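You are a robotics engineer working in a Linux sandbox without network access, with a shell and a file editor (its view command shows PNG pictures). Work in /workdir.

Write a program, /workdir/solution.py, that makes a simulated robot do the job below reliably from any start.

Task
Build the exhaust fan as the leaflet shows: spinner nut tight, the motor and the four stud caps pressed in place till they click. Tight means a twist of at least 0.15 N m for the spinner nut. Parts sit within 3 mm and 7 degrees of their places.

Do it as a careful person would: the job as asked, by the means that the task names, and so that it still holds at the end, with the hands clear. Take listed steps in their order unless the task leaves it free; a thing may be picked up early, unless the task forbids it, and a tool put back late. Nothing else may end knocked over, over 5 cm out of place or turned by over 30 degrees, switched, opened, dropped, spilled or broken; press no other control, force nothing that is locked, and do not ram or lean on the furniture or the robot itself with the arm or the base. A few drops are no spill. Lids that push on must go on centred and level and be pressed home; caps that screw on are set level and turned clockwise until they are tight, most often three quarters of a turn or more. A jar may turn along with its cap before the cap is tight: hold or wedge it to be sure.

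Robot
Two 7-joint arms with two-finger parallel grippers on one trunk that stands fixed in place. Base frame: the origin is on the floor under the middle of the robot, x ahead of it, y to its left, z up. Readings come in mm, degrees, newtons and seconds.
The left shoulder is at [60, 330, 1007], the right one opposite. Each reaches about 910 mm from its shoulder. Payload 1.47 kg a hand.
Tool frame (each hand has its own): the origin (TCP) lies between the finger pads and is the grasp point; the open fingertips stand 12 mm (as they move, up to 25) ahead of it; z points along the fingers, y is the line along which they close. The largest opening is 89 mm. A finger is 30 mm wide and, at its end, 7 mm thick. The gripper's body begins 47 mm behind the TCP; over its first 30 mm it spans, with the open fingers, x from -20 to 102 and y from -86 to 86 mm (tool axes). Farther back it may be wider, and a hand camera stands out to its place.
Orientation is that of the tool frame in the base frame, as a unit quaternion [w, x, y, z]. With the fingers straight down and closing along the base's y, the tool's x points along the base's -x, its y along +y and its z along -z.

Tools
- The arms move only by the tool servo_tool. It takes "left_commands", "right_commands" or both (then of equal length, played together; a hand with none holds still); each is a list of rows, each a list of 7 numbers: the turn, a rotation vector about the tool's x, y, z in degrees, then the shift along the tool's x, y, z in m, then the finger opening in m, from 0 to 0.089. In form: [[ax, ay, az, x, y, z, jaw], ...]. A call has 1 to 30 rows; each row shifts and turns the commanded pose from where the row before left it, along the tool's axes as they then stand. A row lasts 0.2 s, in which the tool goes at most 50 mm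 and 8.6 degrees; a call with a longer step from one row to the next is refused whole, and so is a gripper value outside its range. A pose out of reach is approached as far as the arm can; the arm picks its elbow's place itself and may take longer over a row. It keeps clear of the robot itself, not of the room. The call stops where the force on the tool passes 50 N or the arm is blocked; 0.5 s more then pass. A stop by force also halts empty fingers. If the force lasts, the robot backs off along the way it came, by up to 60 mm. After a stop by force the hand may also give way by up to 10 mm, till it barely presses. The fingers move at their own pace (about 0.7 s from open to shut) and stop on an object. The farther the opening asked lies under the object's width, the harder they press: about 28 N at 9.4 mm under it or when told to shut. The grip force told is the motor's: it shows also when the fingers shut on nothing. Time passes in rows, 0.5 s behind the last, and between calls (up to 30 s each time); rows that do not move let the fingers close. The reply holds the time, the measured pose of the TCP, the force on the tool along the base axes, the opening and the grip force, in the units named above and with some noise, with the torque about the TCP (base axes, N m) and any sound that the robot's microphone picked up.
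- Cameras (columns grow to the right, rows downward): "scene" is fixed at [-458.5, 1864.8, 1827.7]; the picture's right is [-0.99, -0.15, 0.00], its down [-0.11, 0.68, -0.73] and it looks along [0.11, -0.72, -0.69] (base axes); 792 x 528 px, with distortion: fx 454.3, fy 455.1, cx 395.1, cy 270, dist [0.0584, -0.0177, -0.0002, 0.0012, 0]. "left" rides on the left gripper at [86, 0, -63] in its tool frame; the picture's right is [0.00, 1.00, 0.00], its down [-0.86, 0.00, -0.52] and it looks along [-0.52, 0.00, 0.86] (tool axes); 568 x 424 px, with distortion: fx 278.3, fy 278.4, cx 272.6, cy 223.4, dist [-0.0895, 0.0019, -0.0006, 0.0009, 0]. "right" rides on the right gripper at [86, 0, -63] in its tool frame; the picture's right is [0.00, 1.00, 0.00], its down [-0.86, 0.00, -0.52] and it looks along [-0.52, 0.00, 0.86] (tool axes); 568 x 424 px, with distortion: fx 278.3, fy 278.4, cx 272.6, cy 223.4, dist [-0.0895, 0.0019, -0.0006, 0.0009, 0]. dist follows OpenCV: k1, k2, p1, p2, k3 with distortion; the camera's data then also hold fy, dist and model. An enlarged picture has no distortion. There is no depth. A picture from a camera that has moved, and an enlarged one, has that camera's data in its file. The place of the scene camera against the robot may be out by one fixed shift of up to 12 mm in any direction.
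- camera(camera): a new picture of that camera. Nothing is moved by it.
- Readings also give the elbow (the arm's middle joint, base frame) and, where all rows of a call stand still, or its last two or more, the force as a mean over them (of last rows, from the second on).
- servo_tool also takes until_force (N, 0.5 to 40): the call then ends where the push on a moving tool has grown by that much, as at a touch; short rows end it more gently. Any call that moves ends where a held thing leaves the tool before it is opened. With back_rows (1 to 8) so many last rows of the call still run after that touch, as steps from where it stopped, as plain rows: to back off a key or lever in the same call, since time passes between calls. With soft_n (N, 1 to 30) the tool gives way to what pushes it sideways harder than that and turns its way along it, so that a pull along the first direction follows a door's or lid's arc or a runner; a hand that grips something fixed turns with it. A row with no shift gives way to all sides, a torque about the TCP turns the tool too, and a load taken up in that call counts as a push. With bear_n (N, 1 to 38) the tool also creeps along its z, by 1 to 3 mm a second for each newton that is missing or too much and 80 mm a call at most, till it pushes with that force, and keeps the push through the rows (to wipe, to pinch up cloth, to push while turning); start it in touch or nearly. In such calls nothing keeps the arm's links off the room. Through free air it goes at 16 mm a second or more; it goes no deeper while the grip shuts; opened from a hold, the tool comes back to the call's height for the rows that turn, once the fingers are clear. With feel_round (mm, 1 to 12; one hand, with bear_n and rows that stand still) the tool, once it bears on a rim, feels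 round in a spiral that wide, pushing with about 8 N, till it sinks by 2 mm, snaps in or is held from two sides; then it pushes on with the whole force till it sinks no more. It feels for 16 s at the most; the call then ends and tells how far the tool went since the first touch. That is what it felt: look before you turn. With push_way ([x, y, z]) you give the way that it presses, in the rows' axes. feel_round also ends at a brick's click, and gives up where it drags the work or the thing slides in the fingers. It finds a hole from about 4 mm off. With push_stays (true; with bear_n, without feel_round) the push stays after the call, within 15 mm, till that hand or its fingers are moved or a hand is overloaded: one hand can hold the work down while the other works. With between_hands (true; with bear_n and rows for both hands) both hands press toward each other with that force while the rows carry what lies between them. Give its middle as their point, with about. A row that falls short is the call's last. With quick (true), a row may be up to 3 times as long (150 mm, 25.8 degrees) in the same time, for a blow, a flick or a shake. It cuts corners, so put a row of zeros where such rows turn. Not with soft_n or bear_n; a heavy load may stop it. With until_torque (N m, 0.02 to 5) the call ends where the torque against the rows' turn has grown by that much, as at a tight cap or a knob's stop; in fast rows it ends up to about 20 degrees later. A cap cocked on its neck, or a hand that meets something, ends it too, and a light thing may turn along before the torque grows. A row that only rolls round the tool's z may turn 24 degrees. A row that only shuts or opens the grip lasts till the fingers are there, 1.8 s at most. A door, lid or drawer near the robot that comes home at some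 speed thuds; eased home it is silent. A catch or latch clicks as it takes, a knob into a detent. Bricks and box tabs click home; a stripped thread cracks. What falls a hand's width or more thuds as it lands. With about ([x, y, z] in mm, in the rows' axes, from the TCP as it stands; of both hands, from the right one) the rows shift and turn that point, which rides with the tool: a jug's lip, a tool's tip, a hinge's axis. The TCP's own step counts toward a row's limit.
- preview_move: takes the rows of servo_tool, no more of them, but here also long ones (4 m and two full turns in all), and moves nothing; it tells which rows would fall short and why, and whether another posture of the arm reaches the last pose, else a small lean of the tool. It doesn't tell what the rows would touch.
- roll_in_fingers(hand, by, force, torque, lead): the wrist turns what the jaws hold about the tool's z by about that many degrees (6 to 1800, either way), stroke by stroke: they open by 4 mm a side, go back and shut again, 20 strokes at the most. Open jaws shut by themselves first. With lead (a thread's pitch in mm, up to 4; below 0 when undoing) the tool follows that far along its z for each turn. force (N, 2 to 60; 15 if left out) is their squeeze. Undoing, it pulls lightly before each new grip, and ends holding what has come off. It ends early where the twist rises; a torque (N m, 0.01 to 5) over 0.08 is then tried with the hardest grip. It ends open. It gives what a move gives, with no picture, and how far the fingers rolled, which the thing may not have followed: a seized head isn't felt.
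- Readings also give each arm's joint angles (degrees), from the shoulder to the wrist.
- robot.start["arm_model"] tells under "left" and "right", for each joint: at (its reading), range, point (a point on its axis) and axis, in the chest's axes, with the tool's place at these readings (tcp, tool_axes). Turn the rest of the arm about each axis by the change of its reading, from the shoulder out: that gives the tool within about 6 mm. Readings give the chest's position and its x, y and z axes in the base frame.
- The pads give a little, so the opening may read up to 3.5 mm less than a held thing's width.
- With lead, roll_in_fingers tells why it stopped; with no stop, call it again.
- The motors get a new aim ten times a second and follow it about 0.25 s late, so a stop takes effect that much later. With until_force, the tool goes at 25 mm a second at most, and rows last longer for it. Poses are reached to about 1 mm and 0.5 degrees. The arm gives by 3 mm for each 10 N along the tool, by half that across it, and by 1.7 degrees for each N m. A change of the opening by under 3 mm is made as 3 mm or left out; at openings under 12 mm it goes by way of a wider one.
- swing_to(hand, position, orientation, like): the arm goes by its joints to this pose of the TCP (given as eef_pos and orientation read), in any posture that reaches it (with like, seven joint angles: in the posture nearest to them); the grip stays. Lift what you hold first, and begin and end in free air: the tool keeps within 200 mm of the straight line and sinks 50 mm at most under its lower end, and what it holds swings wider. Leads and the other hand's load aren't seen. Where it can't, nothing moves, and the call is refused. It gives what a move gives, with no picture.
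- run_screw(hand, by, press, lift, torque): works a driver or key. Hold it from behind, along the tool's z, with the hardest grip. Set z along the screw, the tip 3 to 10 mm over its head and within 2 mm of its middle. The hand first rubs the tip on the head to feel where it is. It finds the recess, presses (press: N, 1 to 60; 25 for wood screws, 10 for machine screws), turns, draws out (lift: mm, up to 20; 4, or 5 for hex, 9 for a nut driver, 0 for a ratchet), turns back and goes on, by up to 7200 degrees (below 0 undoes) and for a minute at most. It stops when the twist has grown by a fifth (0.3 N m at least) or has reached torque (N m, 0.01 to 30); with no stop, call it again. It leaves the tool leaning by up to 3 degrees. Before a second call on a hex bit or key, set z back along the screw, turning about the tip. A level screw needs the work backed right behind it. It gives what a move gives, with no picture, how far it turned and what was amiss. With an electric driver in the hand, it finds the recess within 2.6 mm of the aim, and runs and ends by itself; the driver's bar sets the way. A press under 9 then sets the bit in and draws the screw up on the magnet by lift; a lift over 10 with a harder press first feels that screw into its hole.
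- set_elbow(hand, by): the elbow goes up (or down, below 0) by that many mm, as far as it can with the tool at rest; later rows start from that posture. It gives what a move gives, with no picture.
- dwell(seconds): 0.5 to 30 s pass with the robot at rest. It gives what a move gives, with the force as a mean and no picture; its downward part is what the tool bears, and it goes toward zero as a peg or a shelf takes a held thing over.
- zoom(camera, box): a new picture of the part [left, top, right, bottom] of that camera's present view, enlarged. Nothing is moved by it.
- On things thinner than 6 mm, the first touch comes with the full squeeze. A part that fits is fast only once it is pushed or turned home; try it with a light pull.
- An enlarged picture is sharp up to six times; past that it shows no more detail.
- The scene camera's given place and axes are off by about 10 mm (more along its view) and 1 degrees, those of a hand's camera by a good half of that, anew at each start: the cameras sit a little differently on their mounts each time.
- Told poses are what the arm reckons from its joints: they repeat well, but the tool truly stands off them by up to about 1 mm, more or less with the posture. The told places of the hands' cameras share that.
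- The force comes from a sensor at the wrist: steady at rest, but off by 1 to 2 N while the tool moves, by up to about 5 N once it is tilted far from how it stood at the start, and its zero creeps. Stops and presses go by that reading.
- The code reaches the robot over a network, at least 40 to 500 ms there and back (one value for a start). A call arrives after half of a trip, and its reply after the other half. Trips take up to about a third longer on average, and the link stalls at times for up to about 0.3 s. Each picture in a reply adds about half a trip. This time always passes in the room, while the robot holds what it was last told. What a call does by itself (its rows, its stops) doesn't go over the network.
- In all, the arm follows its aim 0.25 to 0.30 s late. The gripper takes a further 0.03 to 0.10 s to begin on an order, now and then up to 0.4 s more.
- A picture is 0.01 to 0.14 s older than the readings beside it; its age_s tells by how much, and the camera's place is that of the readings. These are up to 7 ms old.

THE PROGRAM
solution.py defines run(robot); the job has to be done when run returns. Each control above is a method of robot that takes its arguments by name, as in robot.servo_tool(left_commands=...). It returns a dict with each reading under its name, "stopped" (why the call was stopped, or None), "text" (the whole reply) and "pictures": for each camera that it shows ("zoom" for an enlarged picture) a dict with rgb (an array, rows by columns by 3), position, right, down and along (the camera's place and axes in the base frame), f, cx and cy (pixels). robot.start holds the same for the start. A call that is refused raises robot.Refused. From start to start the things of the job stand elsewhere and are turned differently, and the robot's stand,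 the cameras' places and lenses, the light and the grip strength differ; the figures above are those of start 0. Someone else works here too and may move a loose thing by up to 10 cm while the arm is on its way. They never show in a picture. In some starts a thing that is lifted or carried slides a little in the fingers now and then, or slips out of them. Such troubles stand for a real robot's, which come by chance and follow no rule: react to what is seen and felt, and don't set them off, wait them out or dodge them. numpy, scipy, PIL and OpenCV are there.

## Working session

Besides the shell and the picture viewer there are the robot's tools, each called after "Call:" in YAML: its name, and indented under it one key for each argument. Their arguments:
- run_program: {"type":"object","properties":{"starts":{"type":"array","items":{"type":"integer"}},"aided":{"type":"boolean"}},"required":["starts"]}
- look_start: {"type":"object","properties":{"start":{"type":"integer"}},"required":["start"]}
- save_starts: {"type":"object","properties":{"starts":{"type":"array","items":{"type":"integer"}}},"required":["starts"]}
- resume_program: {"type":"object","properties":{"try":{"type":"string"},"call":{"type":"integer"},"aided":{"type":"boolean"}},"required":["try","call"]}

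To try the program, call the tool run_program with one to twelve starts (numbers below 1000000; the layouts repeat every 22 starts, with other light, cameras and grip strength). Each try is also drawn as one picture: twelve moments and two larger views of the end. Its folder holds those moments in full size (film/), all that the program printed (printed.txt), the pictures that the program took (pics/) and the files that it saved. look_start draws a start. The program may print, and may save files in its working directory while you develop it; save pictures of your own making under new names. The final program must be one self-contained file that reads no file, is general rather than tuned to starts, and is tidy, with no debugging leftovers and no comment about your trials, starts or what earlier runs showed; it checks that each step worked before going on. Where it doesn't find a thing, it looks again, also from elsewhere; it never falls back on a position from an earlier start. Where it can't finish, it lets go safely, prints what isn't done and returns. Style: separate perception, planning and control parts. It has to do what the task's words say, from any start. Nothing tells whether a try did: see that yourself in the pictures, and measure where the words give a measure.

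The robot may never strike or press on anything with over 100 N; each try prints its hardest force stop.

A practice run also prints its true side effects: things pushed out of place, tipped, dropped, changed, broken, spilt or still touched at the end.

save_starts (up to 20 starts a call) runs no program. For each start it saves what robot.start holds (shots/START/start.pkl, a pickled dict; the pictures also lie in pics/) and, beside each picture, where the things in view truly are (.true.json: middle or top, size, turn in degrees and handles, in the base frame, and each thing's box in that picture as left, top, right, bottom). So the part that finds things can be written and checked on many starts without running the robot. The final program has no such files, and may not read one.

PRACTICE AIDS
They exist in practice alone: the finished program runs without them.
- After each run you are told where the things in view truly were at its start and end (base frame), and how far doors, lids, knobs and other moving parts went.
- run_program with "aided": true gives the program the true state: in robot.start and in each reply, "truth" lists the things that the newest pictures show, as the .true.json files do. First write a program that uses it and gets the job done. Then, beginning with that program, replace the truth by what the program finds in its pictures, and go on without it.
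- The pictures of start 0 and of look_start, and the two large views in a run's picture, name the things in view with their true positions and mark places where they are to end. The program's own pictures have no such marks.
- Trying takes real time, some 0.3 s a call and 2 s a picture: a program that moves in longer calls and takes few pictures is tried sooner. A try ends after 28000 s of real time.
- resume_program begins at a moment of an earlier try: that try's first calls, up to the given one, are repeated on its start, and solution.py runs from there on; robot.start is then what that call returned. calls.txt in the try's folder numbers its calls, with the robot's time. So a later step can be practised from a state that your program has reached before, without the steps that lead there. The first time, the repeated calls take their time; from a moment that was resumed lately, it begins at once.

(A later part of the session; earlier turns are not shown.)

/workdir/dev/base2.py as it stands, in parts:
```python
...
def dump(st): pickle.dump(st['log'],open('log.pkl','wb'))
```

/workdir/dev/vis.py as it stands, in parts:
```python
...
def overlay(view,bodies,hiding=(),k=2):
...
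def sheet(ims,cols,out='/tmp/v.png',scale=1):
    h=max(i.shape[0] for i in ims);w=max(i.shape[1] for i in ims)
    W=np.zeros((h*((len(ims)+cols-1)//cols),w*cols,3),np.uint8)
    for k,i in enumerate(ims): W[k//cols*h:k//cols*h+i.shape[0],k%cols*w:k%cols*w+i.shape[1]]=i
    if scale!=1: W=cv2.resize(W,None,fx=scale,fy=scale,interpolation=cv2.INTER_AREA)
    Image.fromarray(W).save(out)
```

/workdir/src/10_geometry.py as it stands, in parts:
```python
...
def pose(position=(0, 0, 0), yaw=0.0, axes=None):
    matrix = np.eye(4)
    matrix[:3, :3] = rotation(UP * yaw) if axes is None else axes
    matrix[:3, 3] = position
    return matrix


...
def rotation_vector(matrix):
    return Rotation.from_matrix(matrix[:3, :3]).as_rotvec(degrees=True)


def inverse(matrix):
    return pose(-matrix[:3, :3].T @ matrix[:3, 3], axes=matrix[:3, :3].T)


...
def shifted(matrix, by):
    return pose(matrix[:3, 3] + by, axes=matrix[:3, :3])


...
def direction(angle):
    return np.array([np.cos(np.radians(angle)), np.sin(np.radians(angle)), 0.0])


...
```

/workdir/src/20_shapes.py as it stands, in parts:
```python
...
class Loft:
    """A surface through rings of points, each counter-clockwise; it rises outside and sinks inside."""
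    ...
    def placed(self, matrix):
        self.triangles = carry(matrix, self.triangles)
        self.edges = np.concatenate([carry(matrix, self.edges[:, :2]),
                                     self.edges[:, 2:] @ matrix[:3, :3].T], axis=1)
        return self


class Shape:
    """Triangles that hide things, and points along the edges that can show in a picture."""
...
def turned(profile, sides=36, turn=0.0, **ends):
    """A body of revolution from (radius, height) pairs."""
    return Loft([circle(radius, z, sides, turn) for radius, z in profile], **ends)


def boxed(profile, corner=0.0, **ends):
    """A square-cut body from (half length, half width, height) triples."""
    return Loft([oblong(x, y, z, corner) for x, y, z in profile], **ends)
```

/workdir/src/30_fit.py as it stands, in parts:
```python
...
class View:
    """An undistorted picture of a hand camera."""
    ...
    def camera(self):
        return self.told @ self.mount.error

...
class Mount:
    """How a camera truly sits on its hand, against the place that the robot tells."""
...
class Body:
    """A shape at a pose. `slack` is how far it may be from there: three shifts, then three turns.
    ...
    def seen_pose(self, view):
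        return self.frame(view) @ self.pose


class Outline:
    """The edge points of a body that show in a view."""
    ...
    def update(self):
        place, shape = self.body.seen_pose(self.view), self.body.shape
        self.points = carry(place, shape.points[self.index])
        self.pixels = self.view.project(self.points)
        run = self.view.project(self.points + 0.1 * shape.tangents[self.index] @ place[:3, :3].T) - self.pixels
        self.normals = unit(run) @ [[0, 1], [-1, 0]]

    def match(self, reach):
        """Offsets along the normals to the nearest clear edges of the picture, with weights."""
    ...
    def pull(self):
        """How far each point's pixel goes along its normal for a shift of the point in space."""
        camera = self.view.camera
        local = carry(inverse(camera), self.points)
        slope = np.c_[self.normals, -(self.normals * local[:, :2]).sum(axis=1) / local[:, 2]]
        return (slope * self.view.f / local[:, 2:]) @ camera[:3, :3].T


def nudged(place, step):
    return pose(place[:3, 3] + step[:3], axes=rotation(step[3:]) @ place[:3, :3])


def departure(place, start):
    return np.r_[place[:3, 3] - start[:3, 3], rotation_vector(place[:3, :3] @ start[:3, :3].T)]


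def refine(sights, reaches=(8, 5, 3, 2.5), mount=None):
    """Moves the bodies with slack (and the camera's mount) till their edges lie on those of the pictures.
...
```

```bash
cd /workdir/dev; cat > models0.py <<'E'
from vis import *
D=dict(
 m_half=26,m_h=20,m_ch=1.2,m_br=22,m_bh=25,m_bch=1.5,m_cr=6,m_chh=26,m_sr=3,m_top=56,m_tch=1.2,
 h_r=28,h_t=4,h_br=8,h_top=22,h_bore=3.4,h_tr=19,h_tl=4,h_tw=1.7,h_th=14.5,h_tt=16,h_tc=1.0,h_tcx=.6,
 n_r=24,n_t=3.5,n_kr=14,n_kh=13,n_cr=13.5,n_ch=15.5,n_tr=11.5,n_top=18,
 v_l=7.2,v_w=5,v_h=18,v_sl=4.2,v_sw=1.9,v_th=1.6,
 c_r=8,c_h=12,c_tr=6,c_top=15,
 f_half=98,f_c=10,f_t=28,f_ro=80,f_ri=77,f_top=44,f_so=29.5,f_sm=27.8,f_si=26.3,f_st=14,f_sc=12.5,f_sf=6,f_aw=8,f_at=4,f_ab=1,f_d=78,f_sr=3,f_sh=39,f_stt=41.5,f_str=1,f_po=30.5,f_pt=5,
 g_kr=14,g_kh=62,g_ktr=12,g_top=64,g_fr=19,g_ft=50,g_fb=46,g_d=78,g_hr=4,g_ew=9,g_eo=121,g_ei=84,g_et=1.5,g_ec=5,
 p_w=15,p_t=2,p_c=3,p_tip=24.5,p_len=38,q_w=16,q_t=7,q_c=3,q_tip=25,q_len=41,r_w=9,r_t=13,r_tip=19,r_c=8,
)
BL=[(7.0,5.4,13.6,-5.0,6.2),(13,8.1,14.5,-7.7,5.1),(24.7,18.1,16.5,-17.3,2.3),(38,25.2,16.3,-23.8,2.3),(46.5,23.5,15.3,-21.6,3)]
TIP=[(50.5,16,13.3),(53,8,11.2),(54,0,9.2),(53,-8,7.2),(50.5,-16,5)]
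for i,b in enumerate(BL):
    D[f'v_a{i}x'],D[f'v_a{i}y'],D[f'v_a{i}z']=b[0],b[1],b[2]; D[f'v_b{i}x'],D[f'v_b{i}y'],D[f'v_b{i}z']=b[0],b[3],b[4]
for i,b in enumerate(TIP): D[f'v_t{i}x'],D[f'v_t{i}y'],D[f'v_t{i}z']=b
class O:
    def __init__(s,d): s.__dict__.update(d)
def motor(d):
    return [boxed([(d.m_half,d.m_half,0),(d.m_half,d.m_half,d.m_h-d.m_ch),(d.m_half-d.m_ch,d.m_half-d.m_ch,d.m_h)]),
      turned([(d.m_br,d.m_h),(d.m_br,d.m_bh-d.m_bch),(d.m_br-d.m_bch,d.m_bh)],48),turned([(d.m_cr,d.m_bh),(d.m_cr,d.m_chh)],24),
      turned([(d.m_sr,d.m_chh),(d.m_sr,d.m_top-d.m_tch),(d.m_sr-d.m_tch,d.m_top)],24)]
def hub(d):
    return [turned([(d.h_r,0),(d.h_r,d.h_t)],48),turned([(d.h_br,d.h_t),(d.h_br,d.h_top),(d.h_bore,d.h_top),(d.h_bore,d.h_t)],24,bottom=False,top=False)]+[
      boxed([(d.h_tl,d.h_tw,d.h_t),(d.h_tl,d.h_tw,d.h_th),(d.h_tl-d.h_tcx,d.h_tw-d.h_tc,d.h_tt)]).placed(pose(d.h_tr*direction(72*k),72*k)) for k in range(5)]
def nut(d):
    return [turned([(d.n_r,0),(d.n_r,d.n_t)],48),turned([(d.n_kr,d.n_t),(d.n_kr,d.n_ch),(d.n_tr,d.n_top)],36)]
def vane(d):
    g=lambda n:np.array([getattr(d,n+c) for c in 'xyz']); t=UP*d.v_th
    A=[g(f'v_a{i}') for i in range(5)]+[g('v_t0'),g('v_t1'),g('v_t2')+[0,.05,0]]; B=[g(f'v_b{i}') for i in range(5)]+[g('v_t4'),g('v_t3'),g('v_t2')-[0,.05,0]]
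    return [boxed([(d.v_l,d.v_w,0),(d.v_l,d.v_w,d.v_h),(d.v_sl,d.v_sw,d.v_h),(d.v_sl,d.v_sw,0),(d.v_l,d.v_w,0)],bottom=False,top=False),
      Loft([[a,b,b-t,a-t] for a,b in zip(A,B)],bottom=False,top=False)]
def cap(d): return [turned([(d.c_r,0),(d.c_r,d.c_h),(d.c_tr,d.c_top)],36)]
def frame(d):
    L=[boxed([(d.f_half,d.f_half,0),(d.f_half,d.f_half,d.f_t)],d.f_c,bottom=False,top=False),
       turned([(d.f_ro,d.f_t),(d.f_ro,d.f_top),(d.f_ri,d.f_top),(d.f_ri,0)],64,bottom=False,top=False),
       boxed([(d.f_so,d.f_so,d.f_pt),(d.f_so,d.f_so,d.f_st),(d.f_sm,d.f_sm,d.f_st),(d.f_si,d.f_si,d.f_sc),(d.f_si,d.f_si,d.f_sf)],bottom=False),
       boxed([(d.f_po,d.f_po,d.f_ab),(d.f_po,d.f_po,d.f_pt)])]
    for k in range(4):
        L.append(turned([(d.f_sr,d.f_t),(d.f_sr,d.f_sh),(d.f_str,d.f_stt)],24).placed(pose(d.f_d*2**.5*direction(45+90*k))))
        L.append(boxed([(24,d.f_aw,d.f_ab),(24,d.f_aw,d.f_at)]).placed(pose(54*direction(90*k),90*k)))
    return L
def guard(d):
    L=[turned([(d.g_fr,d.g_fb),(d.g_fr,d.g_ft)],36),turned([(d.g_kr,d.g_ft),(d.g_kr,d.g_kh),(d.g_ktr,d.g_top)],36)]
    for k in range(4):
        a=45+90*k
        L.append(boxed([((d.g_eo-d.g_ei)/2,d.g_ew,0),((d.g_eo-d.g_ei)/2,d.g_ew,d.g_et)],d.g_ec).placed(pose((d.g_eo+d.g_ei)/2*direction(a),a)))
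        L.append(turned([(d.g_hr+.01,d.g_et+.01),(d.g_hr,d.g_et+.01),(d.g_hr,d.g_et)],24,bottom=False,top=False).placed(pose(d.g_d*2**.5*direction(a))))
    return L
def finger(d):
    F=pose(axes=np.c_[[1,0,0],[0,0,-1],[0,1,0]])
    def slab(w,c,tip,ln,a,b): return boxed([(w,ln/2,a),(w,ln/2,b)],c).placed(pose([0,0,tip-ln/2])@F)
    return [slab(d.p_w,d.p_c,d.p_tip,d.p_len,0,d.p_t),slab(d.q_w,d.q_c,d.q_tip,d.q_len,d.p_t,d.q_t),slab(d.r_w,d.r_c,d.r_tip,45,d.q_t,d.r_t)]
MAKE=dict(m=motor,h=hub,n=nut,v=vane,c=cap,f=frame,g=guard,p=finger)
E
cat > fitgeo.py <<'E'
from models0 import *
import models0
def ld(n): return pickle.load(open(f'/workdir/runs/006_start0/{n}.pkl','rb'))
L8=pickle.load(open('/workdir/runs/008_start0/log.pkl','rb'))
def joint(items,poses,mount,free,reaches,prior={},pose_sig=None,iters=2):
    """items: (view,key,inst). poses[inst]=Body"""
    for reach in reaches:
      for it in range(iters):
        keys={k for _,k,_ in items}
        shapes={k:Shape(MAKE[k](O(D)),SP.get(k,1.)) for k in keys}
        for v,k,i in items: poses[i].shape=shapes[k]
        insts=[i for i in poses if poses[i].slack is not None and any(i==j for _,_,j in items)]
        col={i:6*n for n,i in enumerate(insts)}; n0=6*len(insts); N=n0+6+len(free)+1
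        dP={}
        for j,name in enumerate(free):
            k=name[0] if name[0] not in 'qr' else 'p'
            if k not in keys: continue
            d=dict(D); d[name]+=.01; E=np.concatenate([l.edges for l in MAKE[k](O(d))]); s=shapes[k]
            dP[k,j]=(E[s.edge,0]+(E[s.edge,1]-E[s.edge,0])*s.share[:,None]-s.points)/.01
        H=np.zeros((N,N));g=np.zeros(N);st=[]
        for v,k,i in items:
            b=poses[i]; o=Outline(v,b,[])
            if len(o.index)<5: continue
            off,cl=o.match(reach); w=cl/(1+(off/(.3*reach))**2)**2; pull=o.pull(); J=np.zeros((len(off),N)); T=b.seen_pose(v)
            if i in col:
                ax=b.frame(v)[:3,:3]; J[:,col[i]:col[i]+6]=np.c_[pull@ax,np.radians(np.cross(o.points-T[:3,3],pull)@ax)]
            ax=v.told[:3,:3]; J[:,n0:n0+6]=-np.c_[pull@ax,np.radians(np.cross(o.points-v.camera[:3,3],pull)@ax)]
            for (kk,j),dp in dP.items():
                if kk==k: J[:,n0+6+j]=((dp[o.index]@T[:3,:3].T)*pull).sum(1)
            if PERVIEW:
                Jv=pull; Hv=Jv.T@(Jv*w[:,None])+np.eye(3)/PERVIEW**2; K=np.linalg.solve(Hv,(Jv*w[:,None]).T)
                B=(J*w[:,None]).T@Jv; H-=B@K@J; g-=B@(K@off)
            H+=J.T@(J*w[:,None]); g+=J.T@(w*off); st.append(np.sqrt((w*off**2).sum()/w.sum()))
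        for i in insts:
            s=poses[i].slack; c=col[i]; H[c:c+6,c:c+6]+=np.diag(s**-2.); g[c:c+6]-=departure(poses[i].pose,poses[i].p0)/s**2
        H[n0:n0+6,n0:n0+6]+=np.diag(MS**-2.); g[n0:n0+6]-=departure(mount.error,M0[0])/MS**2
        for j,name in enumerate(free):
            H[n0+6+j,n0+6+j]+=1/.7**2
        H[-1,-1]=1
        x=np.linalg.solve(H,g)
        for i in insts: poses[i].pose=nudged(poses[i].pose,x[col[i]:col[i]+6])
        mount.error=nudged(mount.error,x[n0:n0+6])
        for j,name in enumerate(free): D[name]+=x[n0+6+j]
      print(reach,np.round(np.mean(st),2),departure(mount.error,np.eye(4)).round(2))
SP=dict(f=1.5,g=.7,m=.7,h=.5,v=.5,n=.7,c=.4,p=.5); PERVIEW=0; MS=np.array([8,8,8,1,1,1.]); M0=[np.eye(4)]
def mk(k,p,yaw,sl=(3,3,.05,.02,.02,3),**kw):
    b=Body(Shape(MAKE[k](O(D)),SP.get(k,1.)),pose(p,yaw),sl,**kw); b.p0=b.pose; return b
def show(free): print({n:round(float(D[n]),2) for n in free})
E
cat > fitR.py <<'E'
from fitgeo import *
import fitgeo
M=Mount(); M.error=nudged(np.eye(4),np.array([-5.4,2.7,0,.2,.16,0]))
ex=direction(-99)
B=dict(m=mk('m',[789,-112,744],-99),h=mk('h',[772,-217,744],-99),n=mk('n',[705,-206,744],-99),v1=mk('v',np.array([598,-91,744])-24*ex,-99,(3,3,1,3,3,3)),v2=mk('v',np.array([659,-101,744])-24*ex,-99,(3,3,1,3,3,3)))
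items=[(View(ld(f'{n}{j}'),M,89),k,i) for n,k,i in (('motor','m','m'),('hub','h','h'),('nut','n','n'),('vane','v','v2')) for j in range(5)]+[(View(L8[j],M,89),'v','v1') for j in range(11)]
joint(items,B,M,[],[30,20,14,10,7])
free=[n for n in D if n[0] in 'mhnv' and n not in('m_half','n_r','m_top','v_h','v_a0x','v_b0x')]
joint(items,B,M,free,[10,7,7,5,5,4])
for i,b in B.items(): print(i,b.pose[:3,3].round(2),rotation_vector(inverse(pose(yaw=-99))@b.pose).round(2))
show(free)
pickle.dump((D,M.error,{i:b.pose for i,b in B.items()}),open('fitR.pkl','wb'))
ims=[]
for n in (2,3,7,8,12,16,21,27,28):
    v,k,i=items[n]; b=Body(B[i].shape,B[i].pose,(1,1,1,.1,.1,.1)); refine([(v,[b],[])],(5,3)); print(n,departure(b.pose,B[i].pose).round(2)); ims.append(overlay(v,[b]))
sheet(ims,3,scale=.6)
E
time python3 fitR.py
```

```text
30 3.95 [-3.51  1.66 -2.91  0.03 -0.26  0.03]
20 2.27 [-2.8   1.19 -3.73 -0.09 -0.44 -0.05]
14 1.74 [-2.66  1.2  -4.24 -0.08 -0.48 -0.07]
10 1.4 [-2.64  1.34 -4.59 -0.04 -0.49 -0.05]
7 1.1 [-2.66  1.51 -4.89  0.   -0.48 -0.01]
10 1.02 [-2.95  2.04 -5.96  0.16 -0.41  0.08]
7 0.68 [-2.97  2.09 -5.97  0.18 -0.4   0.13]
7 0.63 [-2.99  2.1  -5.94  0.18 -0.4   0.16]
5 0.54 [-2.97  2.1  -5.84  0.18 -0.4   0.18]
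5 0.53 [-2.98  2.11 -5.84  0.19 -0.4   0.19]
4 0.48 [-2.97  2.1  -5.78  0.18 -0.4   0.19]
m [ 790.01 -112.55  743.81] [ 0.03  0.01 -0.31]
h [ 772.84 -217.09  744.35] [-0.02 -0.02 -0.28]
n [ 705.78 -206.25  744.25] [-0.02 -0.03 -0.34]
v1 [602.62 -67.91 744.22] [-1.6   1.72 -0.1 ]
v2 [663.67 -77.88 744.13] [-1.93  1.53 -0.06]
{'m_h': 19.82, 'm_ch': 1.5, 'm_br': 22.04, 'm_bh': 23.87, 'm_bch': 1.54, 'm_cr': 6.07, 'm_chh': 24.87, 'm_sr': 2.94, 'm_tch': 1.0, 'h_r': 27.98, 'h_t': 3.42, 'h_br': 8.04, 'h_top': 21.37, 'h_bore': 3.26, 'h_tr': 19.97, 'h_tl': 4.03, 'h_tw': 1.71, 'h_th': 14.57, 'h_tt': 15.74, 'h_tc': 1.08, 'h_tcx': 1.08, 'n_t': 3.41, 'n_kr': 13.63, 'n_kh': 13.0, 'n_cr': 13.5, 'n_ch': 15.73, 'n_tr': 11.6, 'n_top': 17.76, 'v_l': 7.52, 'v_w': 5.29, 'v_sl': 4.17, 'v_sw': 1.88, 'v_th': 0.01, 'v_a0y': 4.98, 'v_a0z': 13.81, 'v_b0y': -4.97, 'v_b0z': 5.99, 'v_a1x': 13.55, 'v_a1y': 7.76, 'v_a1z': 15.34, 'v_b1x': 13.83, 'v_b1y': -7.94, 'v_b1z': 4.29, 'v_a2x': 25.63, 'v_a2y': 17.74, 'v_a2z': 17.83, 'v_b2x': 25.67, 'v_b2y': -18.01, 'v_b2z': 2.01, 'v_a3x': 40.02, 'v_a3y': 24.91, 'v_a3z': 18.0, 'v_b3x': 39.85, 'v_b3y': -25.19, 'v_b3z': 1.9, 'v_a4x': 48.24, 'v_a4y': 22.87, 'v_a4z': 17.2, 'v_b4x': 47.99, 'v_b4y': -23.16, 'v_b4z': 2.57, 'v_t0x': 52.21, 'v_t0y': 14.82, 'v_t0z': 14.69, 'v_t1x': 53.98, 'v_t1y': 6.96, 'v_t1z': 12.18, 'v_t2x': 53.98, 'v_t2y': -1.32, 'v_t2z': 9.54, 'v_t3x': 53.94, 'v_t3y': -7.52, 'v_t3z': 7.53, 'v_t4x': 51.96, 'v_t4y': -15.56, 'v_t4z': 4.93}
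2 [-0.11 -0.05  0.02  0.01  0.02 -0.01]
3 [ 0.01  0.03 -0.07 -0.    0.   -0.  ]
7 [ 0.04 -0.18  0.02  0.   -0.02  0.  ]
8 [ 0.01  0.05 -0.02  0.    0.01 -0.  ]
12 [ 0.19 -0.05 -0.08  0.   -0.01 -0.  ]
16 [-0.02  0.01  0.09  0.   -0.   -0.01]
21 [ 0.12  0.03  0.26 -0.01  0.   -0.  ]
27 [ 0.18 -0.09 -0.03 -0.    0.01  0.01]
28 [-0.14  0.   -0.09 -0.01 -0.01 -0.01]
real	0m8.768s
user	0m13.771s
sys	0m1.381s
```

View /tmp/v.png

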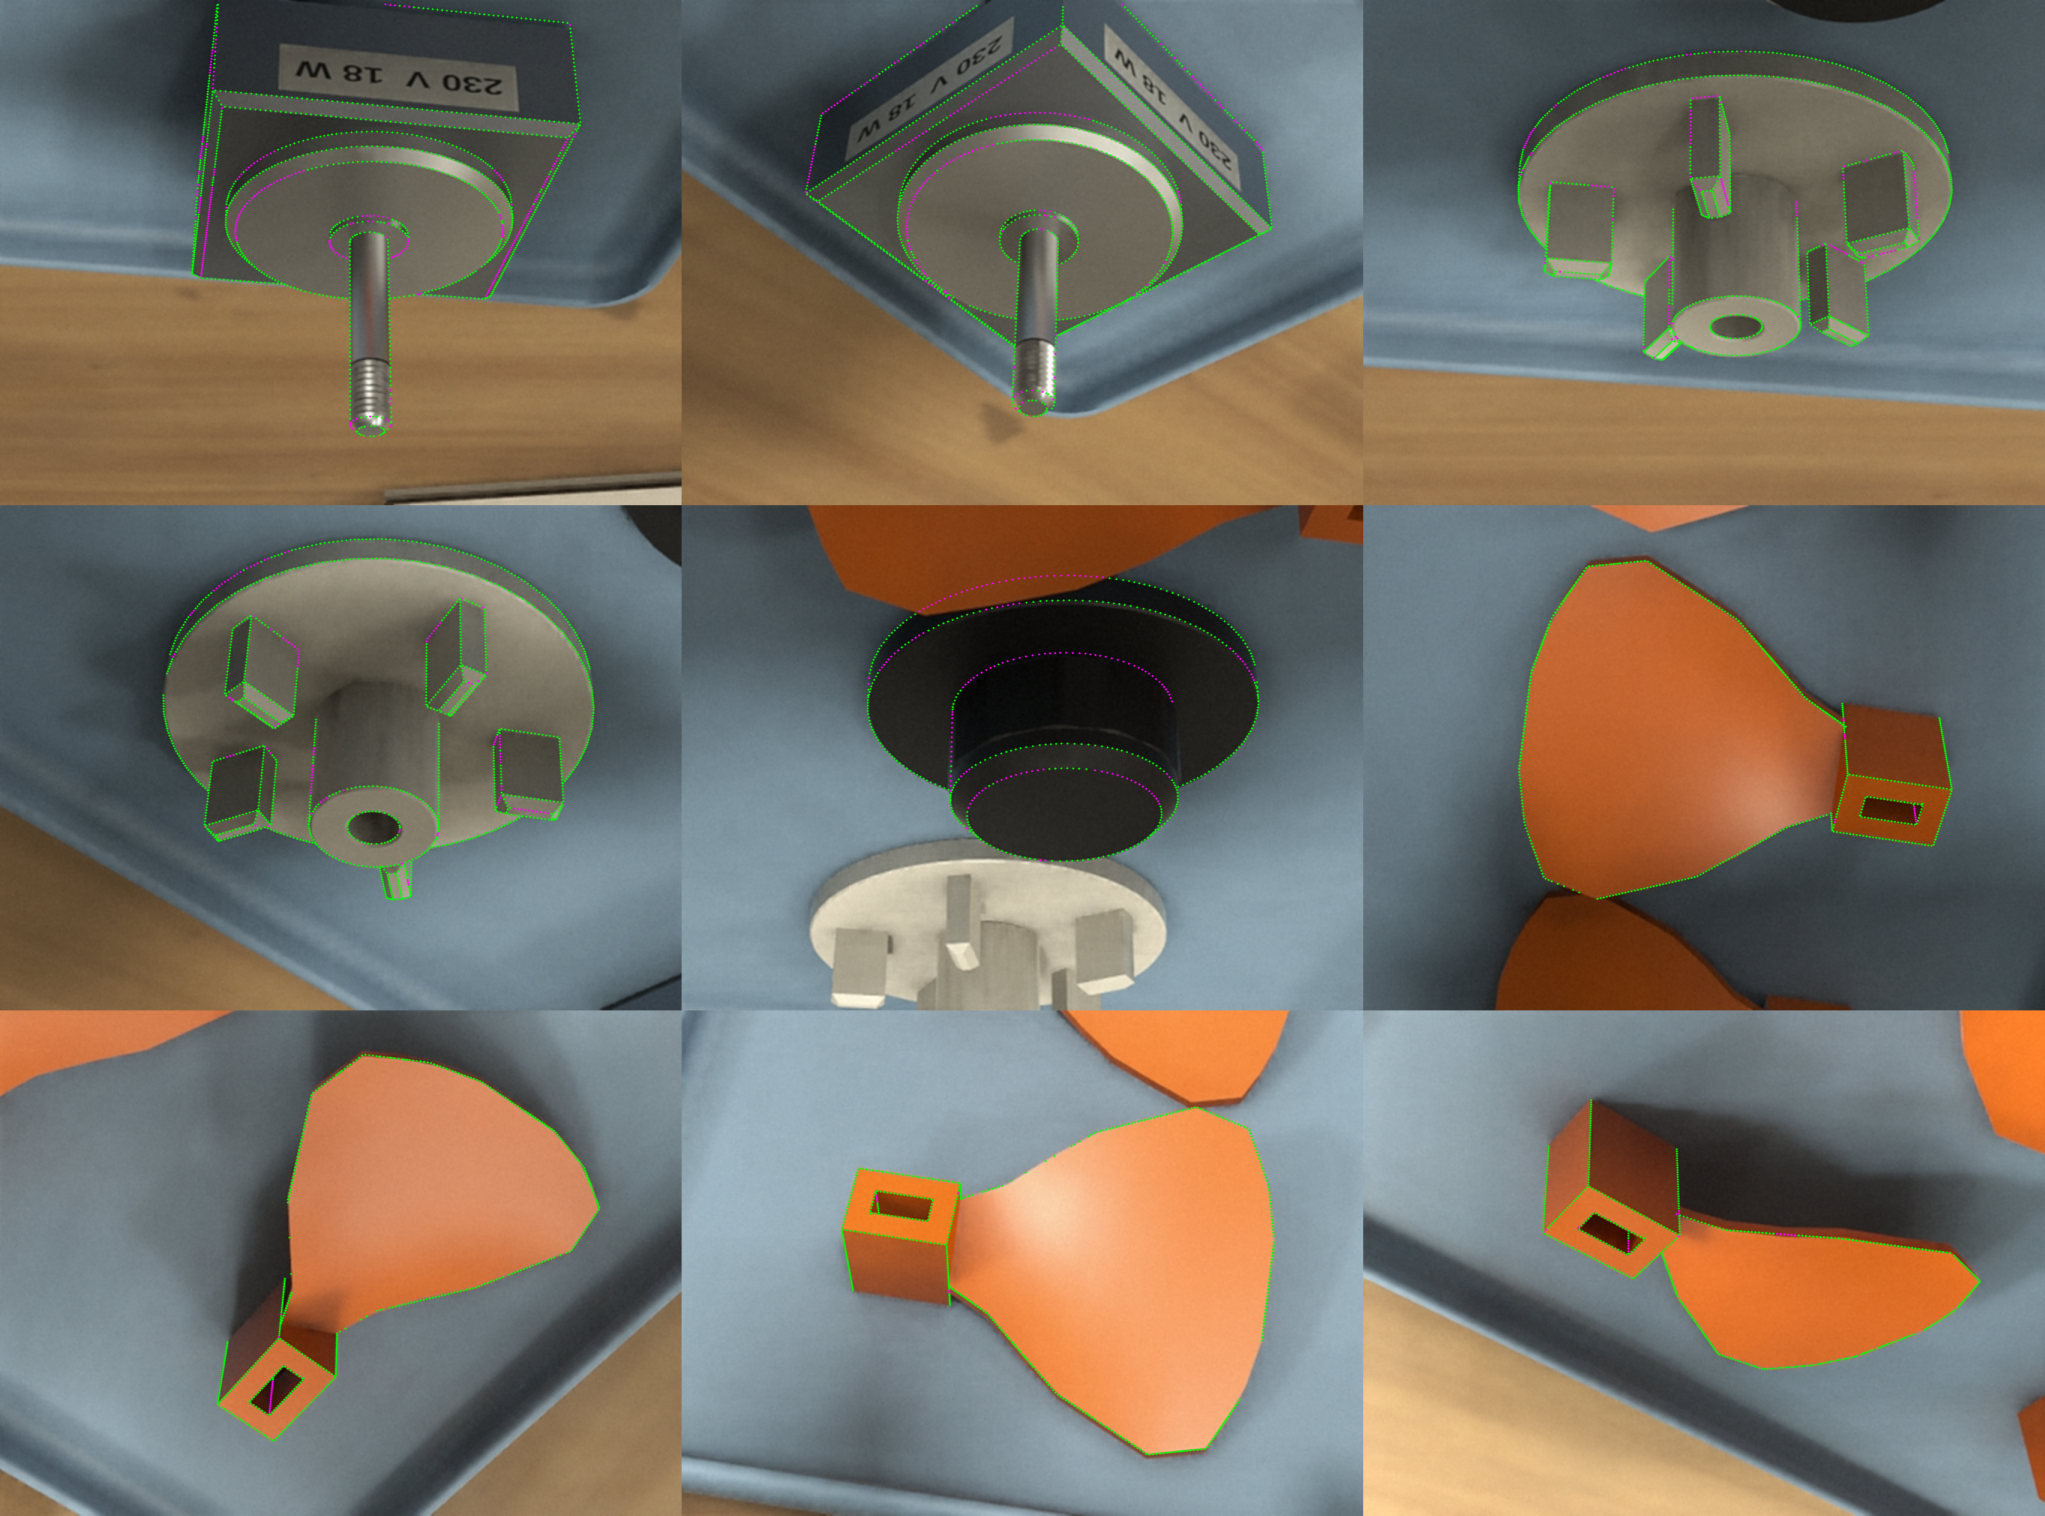

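```bash
cd /workdir/dev; python3 - <<'E'
s=open('models0.py').read()
s=s.replace("boxed([(d.v_l,d.v_w,0),(d.v_l,d.v_w,d.v_h),(d.v_sl,d.v_sw,d.v_h),(d.v_sl,d.v_sw,0),(d.v_l,d.v_w,0)],bottom=False,top=False)","boxed([(d.v_sl,d.v_sw,d.v_bot),(d.v_l,d.v_w,d.v_bot),(d.v_l,d.v_w,d.v_h),(d.v_sl,d.v_sw,d.v_h),(d.v_sl,d.v_sw,0)],bottom=False,top=False)")
s=s.replace("v_th=1.6,","v_th=1.6,v_bot=0,h_bot=.4,n_bot=.4,")
s=s.replace("turned([(d.h_r,0),","turned([(d.h_r,d.h_bot),").replace("turned([(d.n_r,0),","turned([(d.n_r,d.n_bot),")
s=s.replace("(d.h_bore,d.h_t)],24,bottom=False,top=False)","(d.h_bore,d.h_t)],24,top=False)")
open('models0.py','w').write(s)
E
cat > fitR2.py <<'E'
from fitgeo import *
d,E,P=pickle.load(open('fitR.pkl','rb')); D.update(d); D['v_th']=1.8
for k in ('h_t','h_top','h_th','h_tt','n_t','n_ch','n_top'): D[k]+=.45
M=Mount(); M.error=E
B={}
for i,T in P.items():
    if i in 'mhn': T=shifted(T,UP*(744-T[2,3]))
    b=Body(None,T,(3,3,.001,.02,.02,3) if i in 'mhn' else (3,3,1,3,3,3)); b.p0=T; B[i]=b
items=[(View(ld(f'{n}{j}'),M,89),k,i) for n,k,i in (('motor','m','m'),('hub','h','h'),('nut','n','n'),('vane','v','v2')) for j in range(5)]+[(View(L8[j],M,89),'v','v1') for j in range(11)]
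fitgeo=sys.modules['fitgeo']; fitgeo.PERVIEW=.15
free=[n for n in D if n[0] in 'mhnv' and n not in('m_half','n_r','v_h','v_a0x','v_b0x','n_kh','n_cr')]
joint(items,B,M,free,[5,4,3,3,3])
for i,b in B.items(): print(i,b.pose[:3,3].round(2),rotation_vector(inverse(pose(yaw=-99))@b.pose).round(2))
show(free)
pickle.dump((D,M.error,{i:b.pose for i,b in B.items()}),open('fitR2.pkl','wb'))
E
python3 fitR2.py
cat > fitL.py <<'E'
from fitgeo import *
M=Mount()
B=dict(f=mk('f',[702,104,740],-87,(3,3,.001,.02,.02,3)),g=mk('g',[723,374,744],-90,(3,3,.001,.02,.02,3)),c=mk('c',[591,349,744],-90,(3,3,.001,.02,.02,.01)))
wide=[(View(L8[j],M,89),'f','f') for j in range(27,43,2)]+[(View(ld(f'frame{j}'),M,89),'f','f') for j in range(3)]+[(View(ld(f'guard{j}'),M,89),'g','g') for j in range(3)]
joint(wide,B,M,[],[25,15,10,7,5])
joint(wide,B,M,['f_t','f_ro','f_ri','f_top','f_d','f_so','f_st','g_d','g_eo','g_fr','g_kr'],[7,5,4,3])
items=wide+[(View(L8[j],M,89),'f','f') for j in range(28,43,2)]+[(View(ld(f'{n}{j}'),M,89),k,k) for n,k in (('seat','f'),('stud','f'),('knob','g'),('ear','g')) for j in range(3)]+[(View(ld(f'cap{j}'),M,89),'c','c') for j in range(2)]
free=[n for n in D if n[0] in 'fgc' and n not in('f_half',)]
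joint(items,B,M,[],[12,8,5])
joint(items,B,M,free,[8,6,5,4,3,3])
for i,b in B.items(): print(i,b.pose[:3,3].round(2),rotation_vector(b.pose).round(2))
show(free)
pickle.dump((D,M.error,{i:b.pose for i,b in B.items()}),open('fitL.pkl','wb'))
ims=[]
for n in (1,10,12,15,24,27,30,32,35):
    v,k,i=items[n]; b=Body(B[i].shape,B[i].pose,(1,1,1,.1,.1,.1)); refine([(v,[b],[])],(5,3)); print(n,departure(b.pose,B[i].pose).round(2)); ims.append(overlay(v,[b]))
sheet(ims,3,scale=.6)
E
time python3 fitL.py
```

```text
5 0.61 [-3.25  2.02 -5.62  0.16 -0.31  0.11]
4 0.57 [-3.38  2.02 -5.62  0.16 -0.28  0.07]
3 0.5 [-3.48  2.02 -5.62  0.15 -0.25  0.04]
3 0.5 [-3.53  2.02 -5.66  0.15 -0.23  0.02]
3 0.5 [-3.56  2.04 -5.72  0.16 -0.22  0.01]
m [ 789.8  -112.48  744.  ] [ 0.03  0.02 -0.04]
h [ 772.85 -217.04  744.  ] [-0.01 -0.02 -0.03]
n [ 706.02 -206.16  744.  ] [-0.03 -0.03 -0.47]
v1 [602.53 -67.91 744.23] [-1.68  1.73 -0.02]
v2 [663.63 -77.8  744.17] [-1.65  1.65 -0.01]
{'m_h': 19.88, 'm_ch': 1.53, 'm_br': 22.01, 'm_bh': 23.88, 'm_bch': 1.55, 'm_cr': 6.03, 'm_chh': 24.85, 'm_sr': 2.9, 'm_top': 55.82, 'm_tch': 0.95, 'h_r': 27.98, 'h_t': 3.8, 'h_br': 8.04, 'h_top': 21.76, 'h_bore': 3.24, 'h_tr': 19.96, 'h_tl': 4.02, 'h_tw': 1.72, 'h_th': 14.96, 'h_tt': 16.12, 'h_tc': 1.09, 'h_tcx': 1.07, 'n_t': 3.43, 'n_kr': 13.66, 'n_ch': 15.77, 'n_tr': 11.61, 'n_top': 17.81, 'v_l': 7.51, 'v_w': 5.28, 'v_sl': 4.17, 'v_sw': 1.89, 'v_th': 1.76, 'v_bot': -0.0, 'h_bot': 0.44, 'n_bot': 0.03, 'v_a0y': 4.94, 'v_a0z': 13.82, 'v_b0y': -5.0, 'v_b0z': 5.96, 'v_a1x': 13.77, 'v_a1y': 7.93, 'v_a1z': 15.44, 'v_b1x': 13.7, 'v_b1y': -7.79, 'v_b1z': 4.32, 'v_a2x': 25.66, 'v_a2y': 17.84, 'v_a2z': 17.85, 'v_b2x': 25.64, 'v_b2y': -17.82, 'v_b2z': 1.95, 'v_a3x': 39.95, 'v_a3y': 24.99, 'v_a3z': 17.99, 'v_b3x': 39.88, 'v_b3y':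 -25.03, 'v_b3z': 1.94, 'v_a4x': 48.15, 'v_a4y': 22.94, 'v_a4z': 17.23, 'v_b4x': 48.11, 'v_b4y': -23.0, 'v_b4z': 2.57, 'v_t0x': 52.15, 'v_t0y': 15.05, 'v_t0z': 14.7, 'v_t1x': 53.99, 'v_t1y': 7.09, 'v_t1z': 12.18, 'v_t2x': 53.99, 'v_t2y': -1.25, 'v_t2z': 9.52, 'v_t3x': 53.98, 'v_t3y': -7.16, 'v_t3z': 7.61, 'v_t4x': 52.12, 'v_t4y': -15.05, 'v_t4z': 5.08}
25 4.63 [-3.25  0.29  1.5  -0.35 -0.07  0.07]
15 2.58 [-3.65  0.61  2.99 -0.51 -0.44  0.01]
10 1.68 [-3.38  0.58  3.89 -0.61 -0.71  0.11]
7 1.24 [-3.28  0.41  4.4  -0.68 -0.82  0.17]
5 0.95 [-3.06  0.26  4.71 -0.72 -0.91  0.15]
7 1.18 [-4.08  0.74  5.8  -0.66 -0.79  0.08]
5 0.89 [-5.05  1.38  6.1  -0.56 -0.66  0.06]
4 0.73 [-6.21  2.08  6.17 -0.44 -0.47  0.13]
3 0.51 [-7.52  3.07  6.7  -0.26 -0.25  0.26]
12 1.59 [-7.74  3.54  6.68 -0.15 -0.24  0.26]
8 1.15 [-7.81  3.62  6.59 -0.13 -0.23  0.24]
5 0.81 [-7.83  3.56  6.56 -0.15 -0.22  0.24]
8 1.04 [-7.62  3.94  7.69 -0.04 -0.27  0.23]
6 0.82 [-7.57  3.9   7.93 -0.05 -0.29  0.25]
5 0.69 [-7.56  3.89  7.96 -0.05 -0.29  0.26]
4 0.61 [-7.58  3.85  7.96 -0.06 -0.28  0.29]
3 0.49 [-7.58  3.8   8.   -0.07 -0.28  0.31]
3 0.49 [-7.57  3.78  8.01 -0.08 -0.28  0.33]
f [700.5  105.61 740.  ] [-3.00e-02  4.00e-02 -8.73e+01]
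g [729.34 366.83 744.  ] [-1.000e-02  1.000e-02 -9.026e+01]
c [591.21 348.86 744.  ] [  0.   0. -90.]
{'c_r': 7.99, 'c_h': 11.91, 'c_tr': 6.06, 'c_top': 14.77, 'f_c': 9.33, 'f_t': 25.67, 'f_ro': 77.33, 'f_ri': 77.41, 'f_top': 43.53, 'f_so': 29.99, 'f_sm': 27.81, 'f_si': 26.34, 'f_st': 11.74, 'f_sc': 10.12, 'f_sf': 3.7, 'f_aw': 7.94, 'f_at': 3.31, 'f_ab': 0.28, 'f_d': 77.04, 'f_sr': 2.95, 'f_sh': 36.37, 'f_stt': 39.13, 'f_str': 0.81, 'f_po': 29.8, 'f_pt': 3.7, 'g_kr': 14.74, 'g_kh': 61.46, 'g_ktr': 11.43, 'g_top': 63.09, 'g_fr': 19.08, 'g_ft': 49.32, 'g_fb': 45.98, 'g_d': 77.41, 'g_hr': 3.51, 'g_ew': 8.61, 'g_eo': 121.05, 'g_ei': 83.59, 'g_et': 1.35, 'g_ec': 4.35}
1 [-0.09 -0.03 -0.22 -0.    0.    0.01]
10 [-0.12  0.02 -0.14  0.01  0.02 -0.  ]
12 [-0.04  0.31  0.06 -0.    0.    0.  ]
15 [-0.1   0.22 -0.44 -0.01  0.    0.01]
24 [-0.1   0.26  0.06  0.03  0.01  0.01]
27 [-0.26  0.28  0.26  0.01 -0.   -0.01]
30 [ 0.03 -0.01 -0.04  0.    0.01 -0.  ]
32 [ 0.17  0.09  0.02 -0.    0.    0.  ]
35 [ 0.05  0.08 -0.07  0.   -0.    0.  ]
real	0m18.781s
user	0m30.060s
sys	0m4.518s
```

View /tmp/v.png

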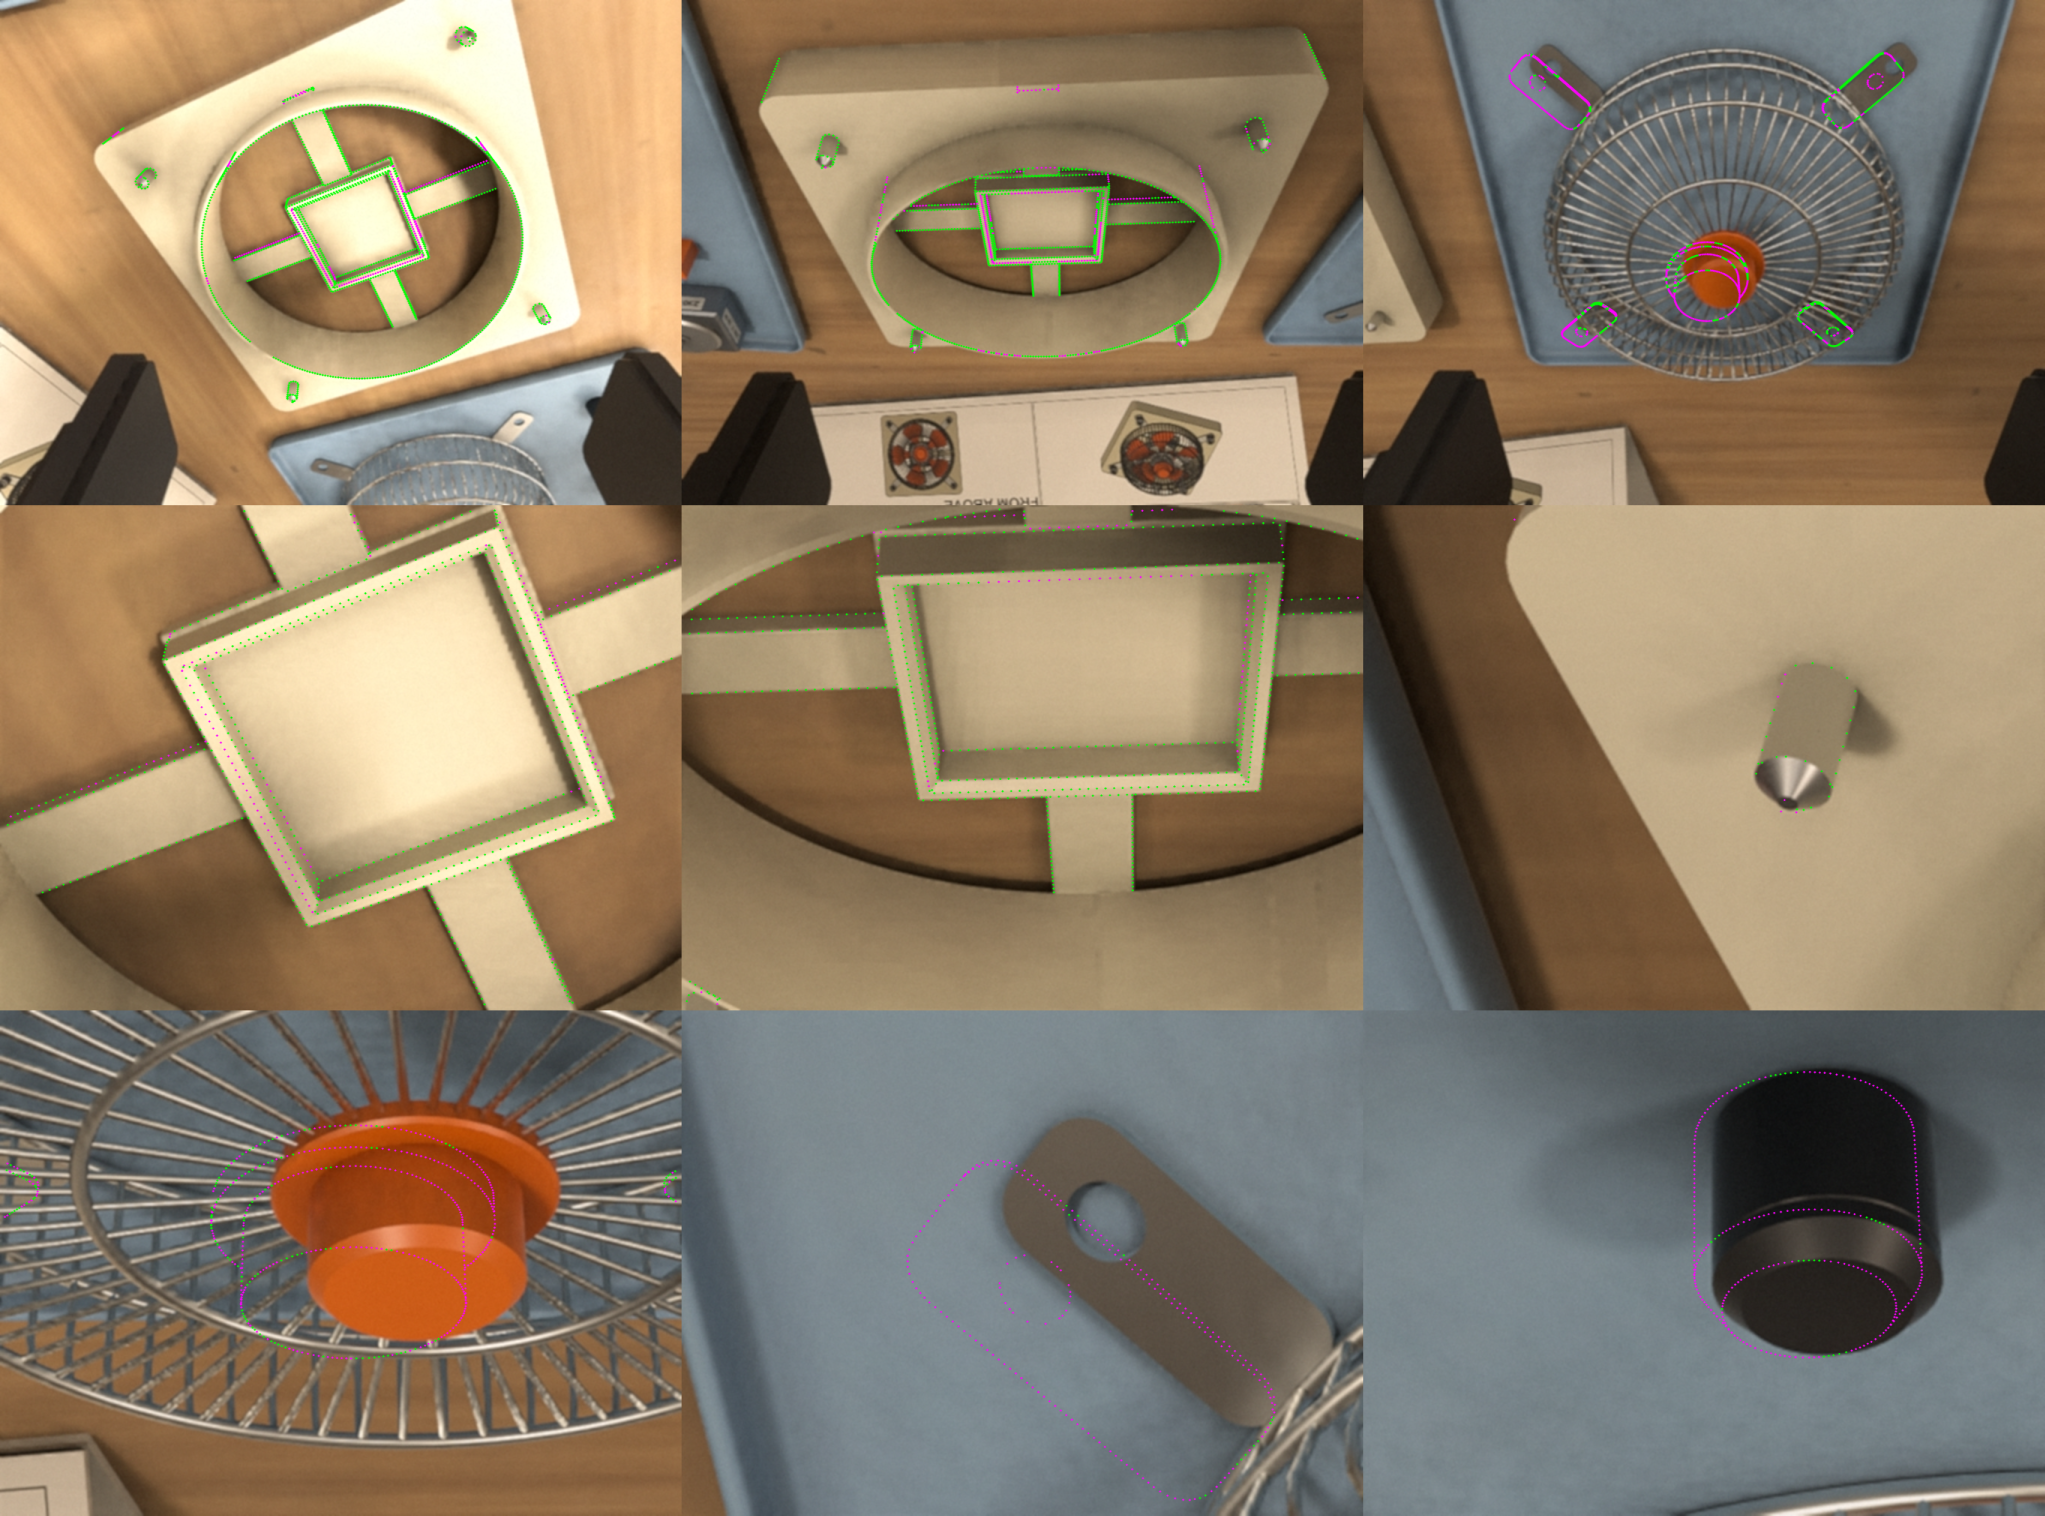

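```bash
cd /workdir/dev; python3 - <<'E'
s=open('models0.py').read()
s=s.replace("L=[boxed([(d.f_half,d.f_half,0),(d.f_half,d.f_half,d.f_t)],d.f_c,bottom=False,top=False),","L=[boxed([(d.f_half-2,d.f_half-2,d.f_bot),(d.f_half,d.f_half,d.f_bot),(d.f_half,d.f_half,d.f_t),(81,81,d.f_t)],d.f_c,bottom=False,top=False),")
s=s.replace("f_half=98,","f_half=98,f_bot=0.5,")
open('models0.py','w').write(s)
E
cat > fitL2.py <<'E'
from fitgeo import *
d,E,P=pickle.load(open('fitL.pkl','rb')); D.update({k:v for k,v in d.items() if k[0]=='f'}); D['f_ro']=80.3; D['g_d']=77
M=Mount(); M.error=E
B=dict(f=mk('f',[700.5,105.6,740],-87.3,(3,3,.001,.02,.02,3)),g=mk('g',[721.5,375.6,744],-90,(3,3,.001,.02,.02,3)),c=mk('c',[589.7,350.6,744],-90,(3,3,.001,.02,.02,.01)))
wide=[(View(L8[j],M,89),'f','f') for j in range(27,43,2)]+[(View(ld(f'frame{j}'),M,89),'f','f') for j in range(3)]+[(View(ld(f'guard{j}'),M,89),'g','g') for j in range(3)]
items=wide+[(View(L8[j],M,89),'f','f') for j in range(28,43,2)]+[(View(ld(f'{n}{j}'),M,89),k,k) for n,k in (('seat','f'),('stud','f'),('knob','g'),('ear','g')) for j in range(3)]+[(View(ld(f'cap{j}'),M,89),'c','c') for j in range(2)]
free=[n for n in D if n[0] in 'fgc' and n not in('f_half',)]
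joint(items,B,M,[],[12,8,5])
sys.modules['fitgeo'].PERVIEW=.15
joint(items,B,M,free,[12,8,6,5,4,3,3])
for i,b in B.items(): print(i,b.pose[:3,3].round(2),rotation_vector(b.pose).round(2))
show(free)
pickle.dump((D,M.error,{i:b.pose for i,b in B.items()}),open('fitL2.pkl','wb'))
ims=[]
for n in (1,12,30,32,35):
    v,k,i=items[n]; b=Body(B[i].shape,B[i].pose,(1,1,1,.1,.1,.1)); refine([(v,[b],[])],(5,3)); print(n,departure(b.pose,B[i].pose).round(2)); ims.append(overlay(v,[b]))
# fingers
def ext(g): return {89:-12.6,60:-3.9,30:-0.2,10:0.3,0:0}[g]
for j in (12,15,18,24):
    v=View(L8[j],M,L8[j]['jaw']); g=int(L8[j]['tag'][4:]); s=Shape(finger(O(D)),.5)
    bs=[Body(s,pose(yaw=a)@pose([0,v.gap/2,ext(g)]),in_hand=True) for a in (0,180)]
    ims.append(overlay(v,bs))
sheet(ims,3,scale=.6)
E
time python3 fitL2.py
```

```text
12 1.35 [-7.67  3.46  8.15 -0.14 -0.27  0.27]
8 0.93 [-7.73  3.42  8.21 -0.15 -0.25  0.27]
5 0.69 [-7.7   3.42  8.26 -0.15 -0.26  0.28]
12 1.25 [-7.61  3.51  8.41 -0.13 -0.27  0.26]
8 0.93 [-7.52  3.61  8.51 -0.11 -0.29  0.27]
6 0.76 [-7.51  3.58  8.49 -0.12 -0.29  0.27]
5 0.69 [-7.51  3.55  8.51 -0.13 -0.29  0.27]
4 0.62 [-7.52  3.53  8.51 -0.14 -0.29  0.28]
3 0.52 [-7.51  3.5   8.55 -0.15 -0.29  0.27]
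3 0.51 [-7.49  3.49  8.55 -0.15 -0.29  0.27]
f [700.53 105.64 740.  ] [-1.000e-02  1.000e-02 -8.725e+01]
g [722.43 374.91 744.  ] [-1.000e-02  0.000e+00 -9.019e+01]
c [590.47 350.64 744.  ] [  0.  -0. -90.]
{'c_r': 8.03, 'c_h': 11.96, 'c_tr': 6.01, 'c_top': 14.89, 'f_bot': 0.85, 'f_c': 10.12, 'f_t': 25.82, 'f_ro': 77.16, 'f_ri': 77.23, 'f_top': 43.54, 'f_so': 29.93, 'f_sm': 27.77, 'f_si': 26.3, 'f_st': 11.78, 'f_sc': 10.13, 'f_sf': 3.75, 'f_aw': 7.93, 'f_at': 3.37, 'f_ab': 0.35, 'f_d': 76.87, 'f_sr': 2.96, 'f_sh': 36.41, 'f_stt': 38.78, 'f_str': 0.81, 'f_po': 29.8, 'f_pt': 3.8, 'g_kr': 14.03, 'g_kh': 61.56, 'g_ktr': 12.02, 'g_top': 63.77, 'g_fr': 19.01, 'g_ft': 48.84, 'g_fb': 46.8, 'g_d': 76.98, 'g_hr': 3.56, 'g_ew': 8.38, 'g_eo': 118.05, 'g_ei': 83.68, 'g_et': 0.32, 'g_ec': 4.66}
1 [-0.14 -0.07 -0.1   0.    0.    0.01]
12 [ 0.16 -0.09 -0.19 -0.   -0.    0.01]
30 [ 0.02  0.14  0.28  0.01  0.02 -0.  ]
32 [ 0.17 -0.12 -0.11 -0.   -0.    0.  ]
35 [ 0.48 -0.3  -0.21  0.02  0.    0.  ]
real	0m18.456s
user	0m26.864s
sys	0m3.928s
```

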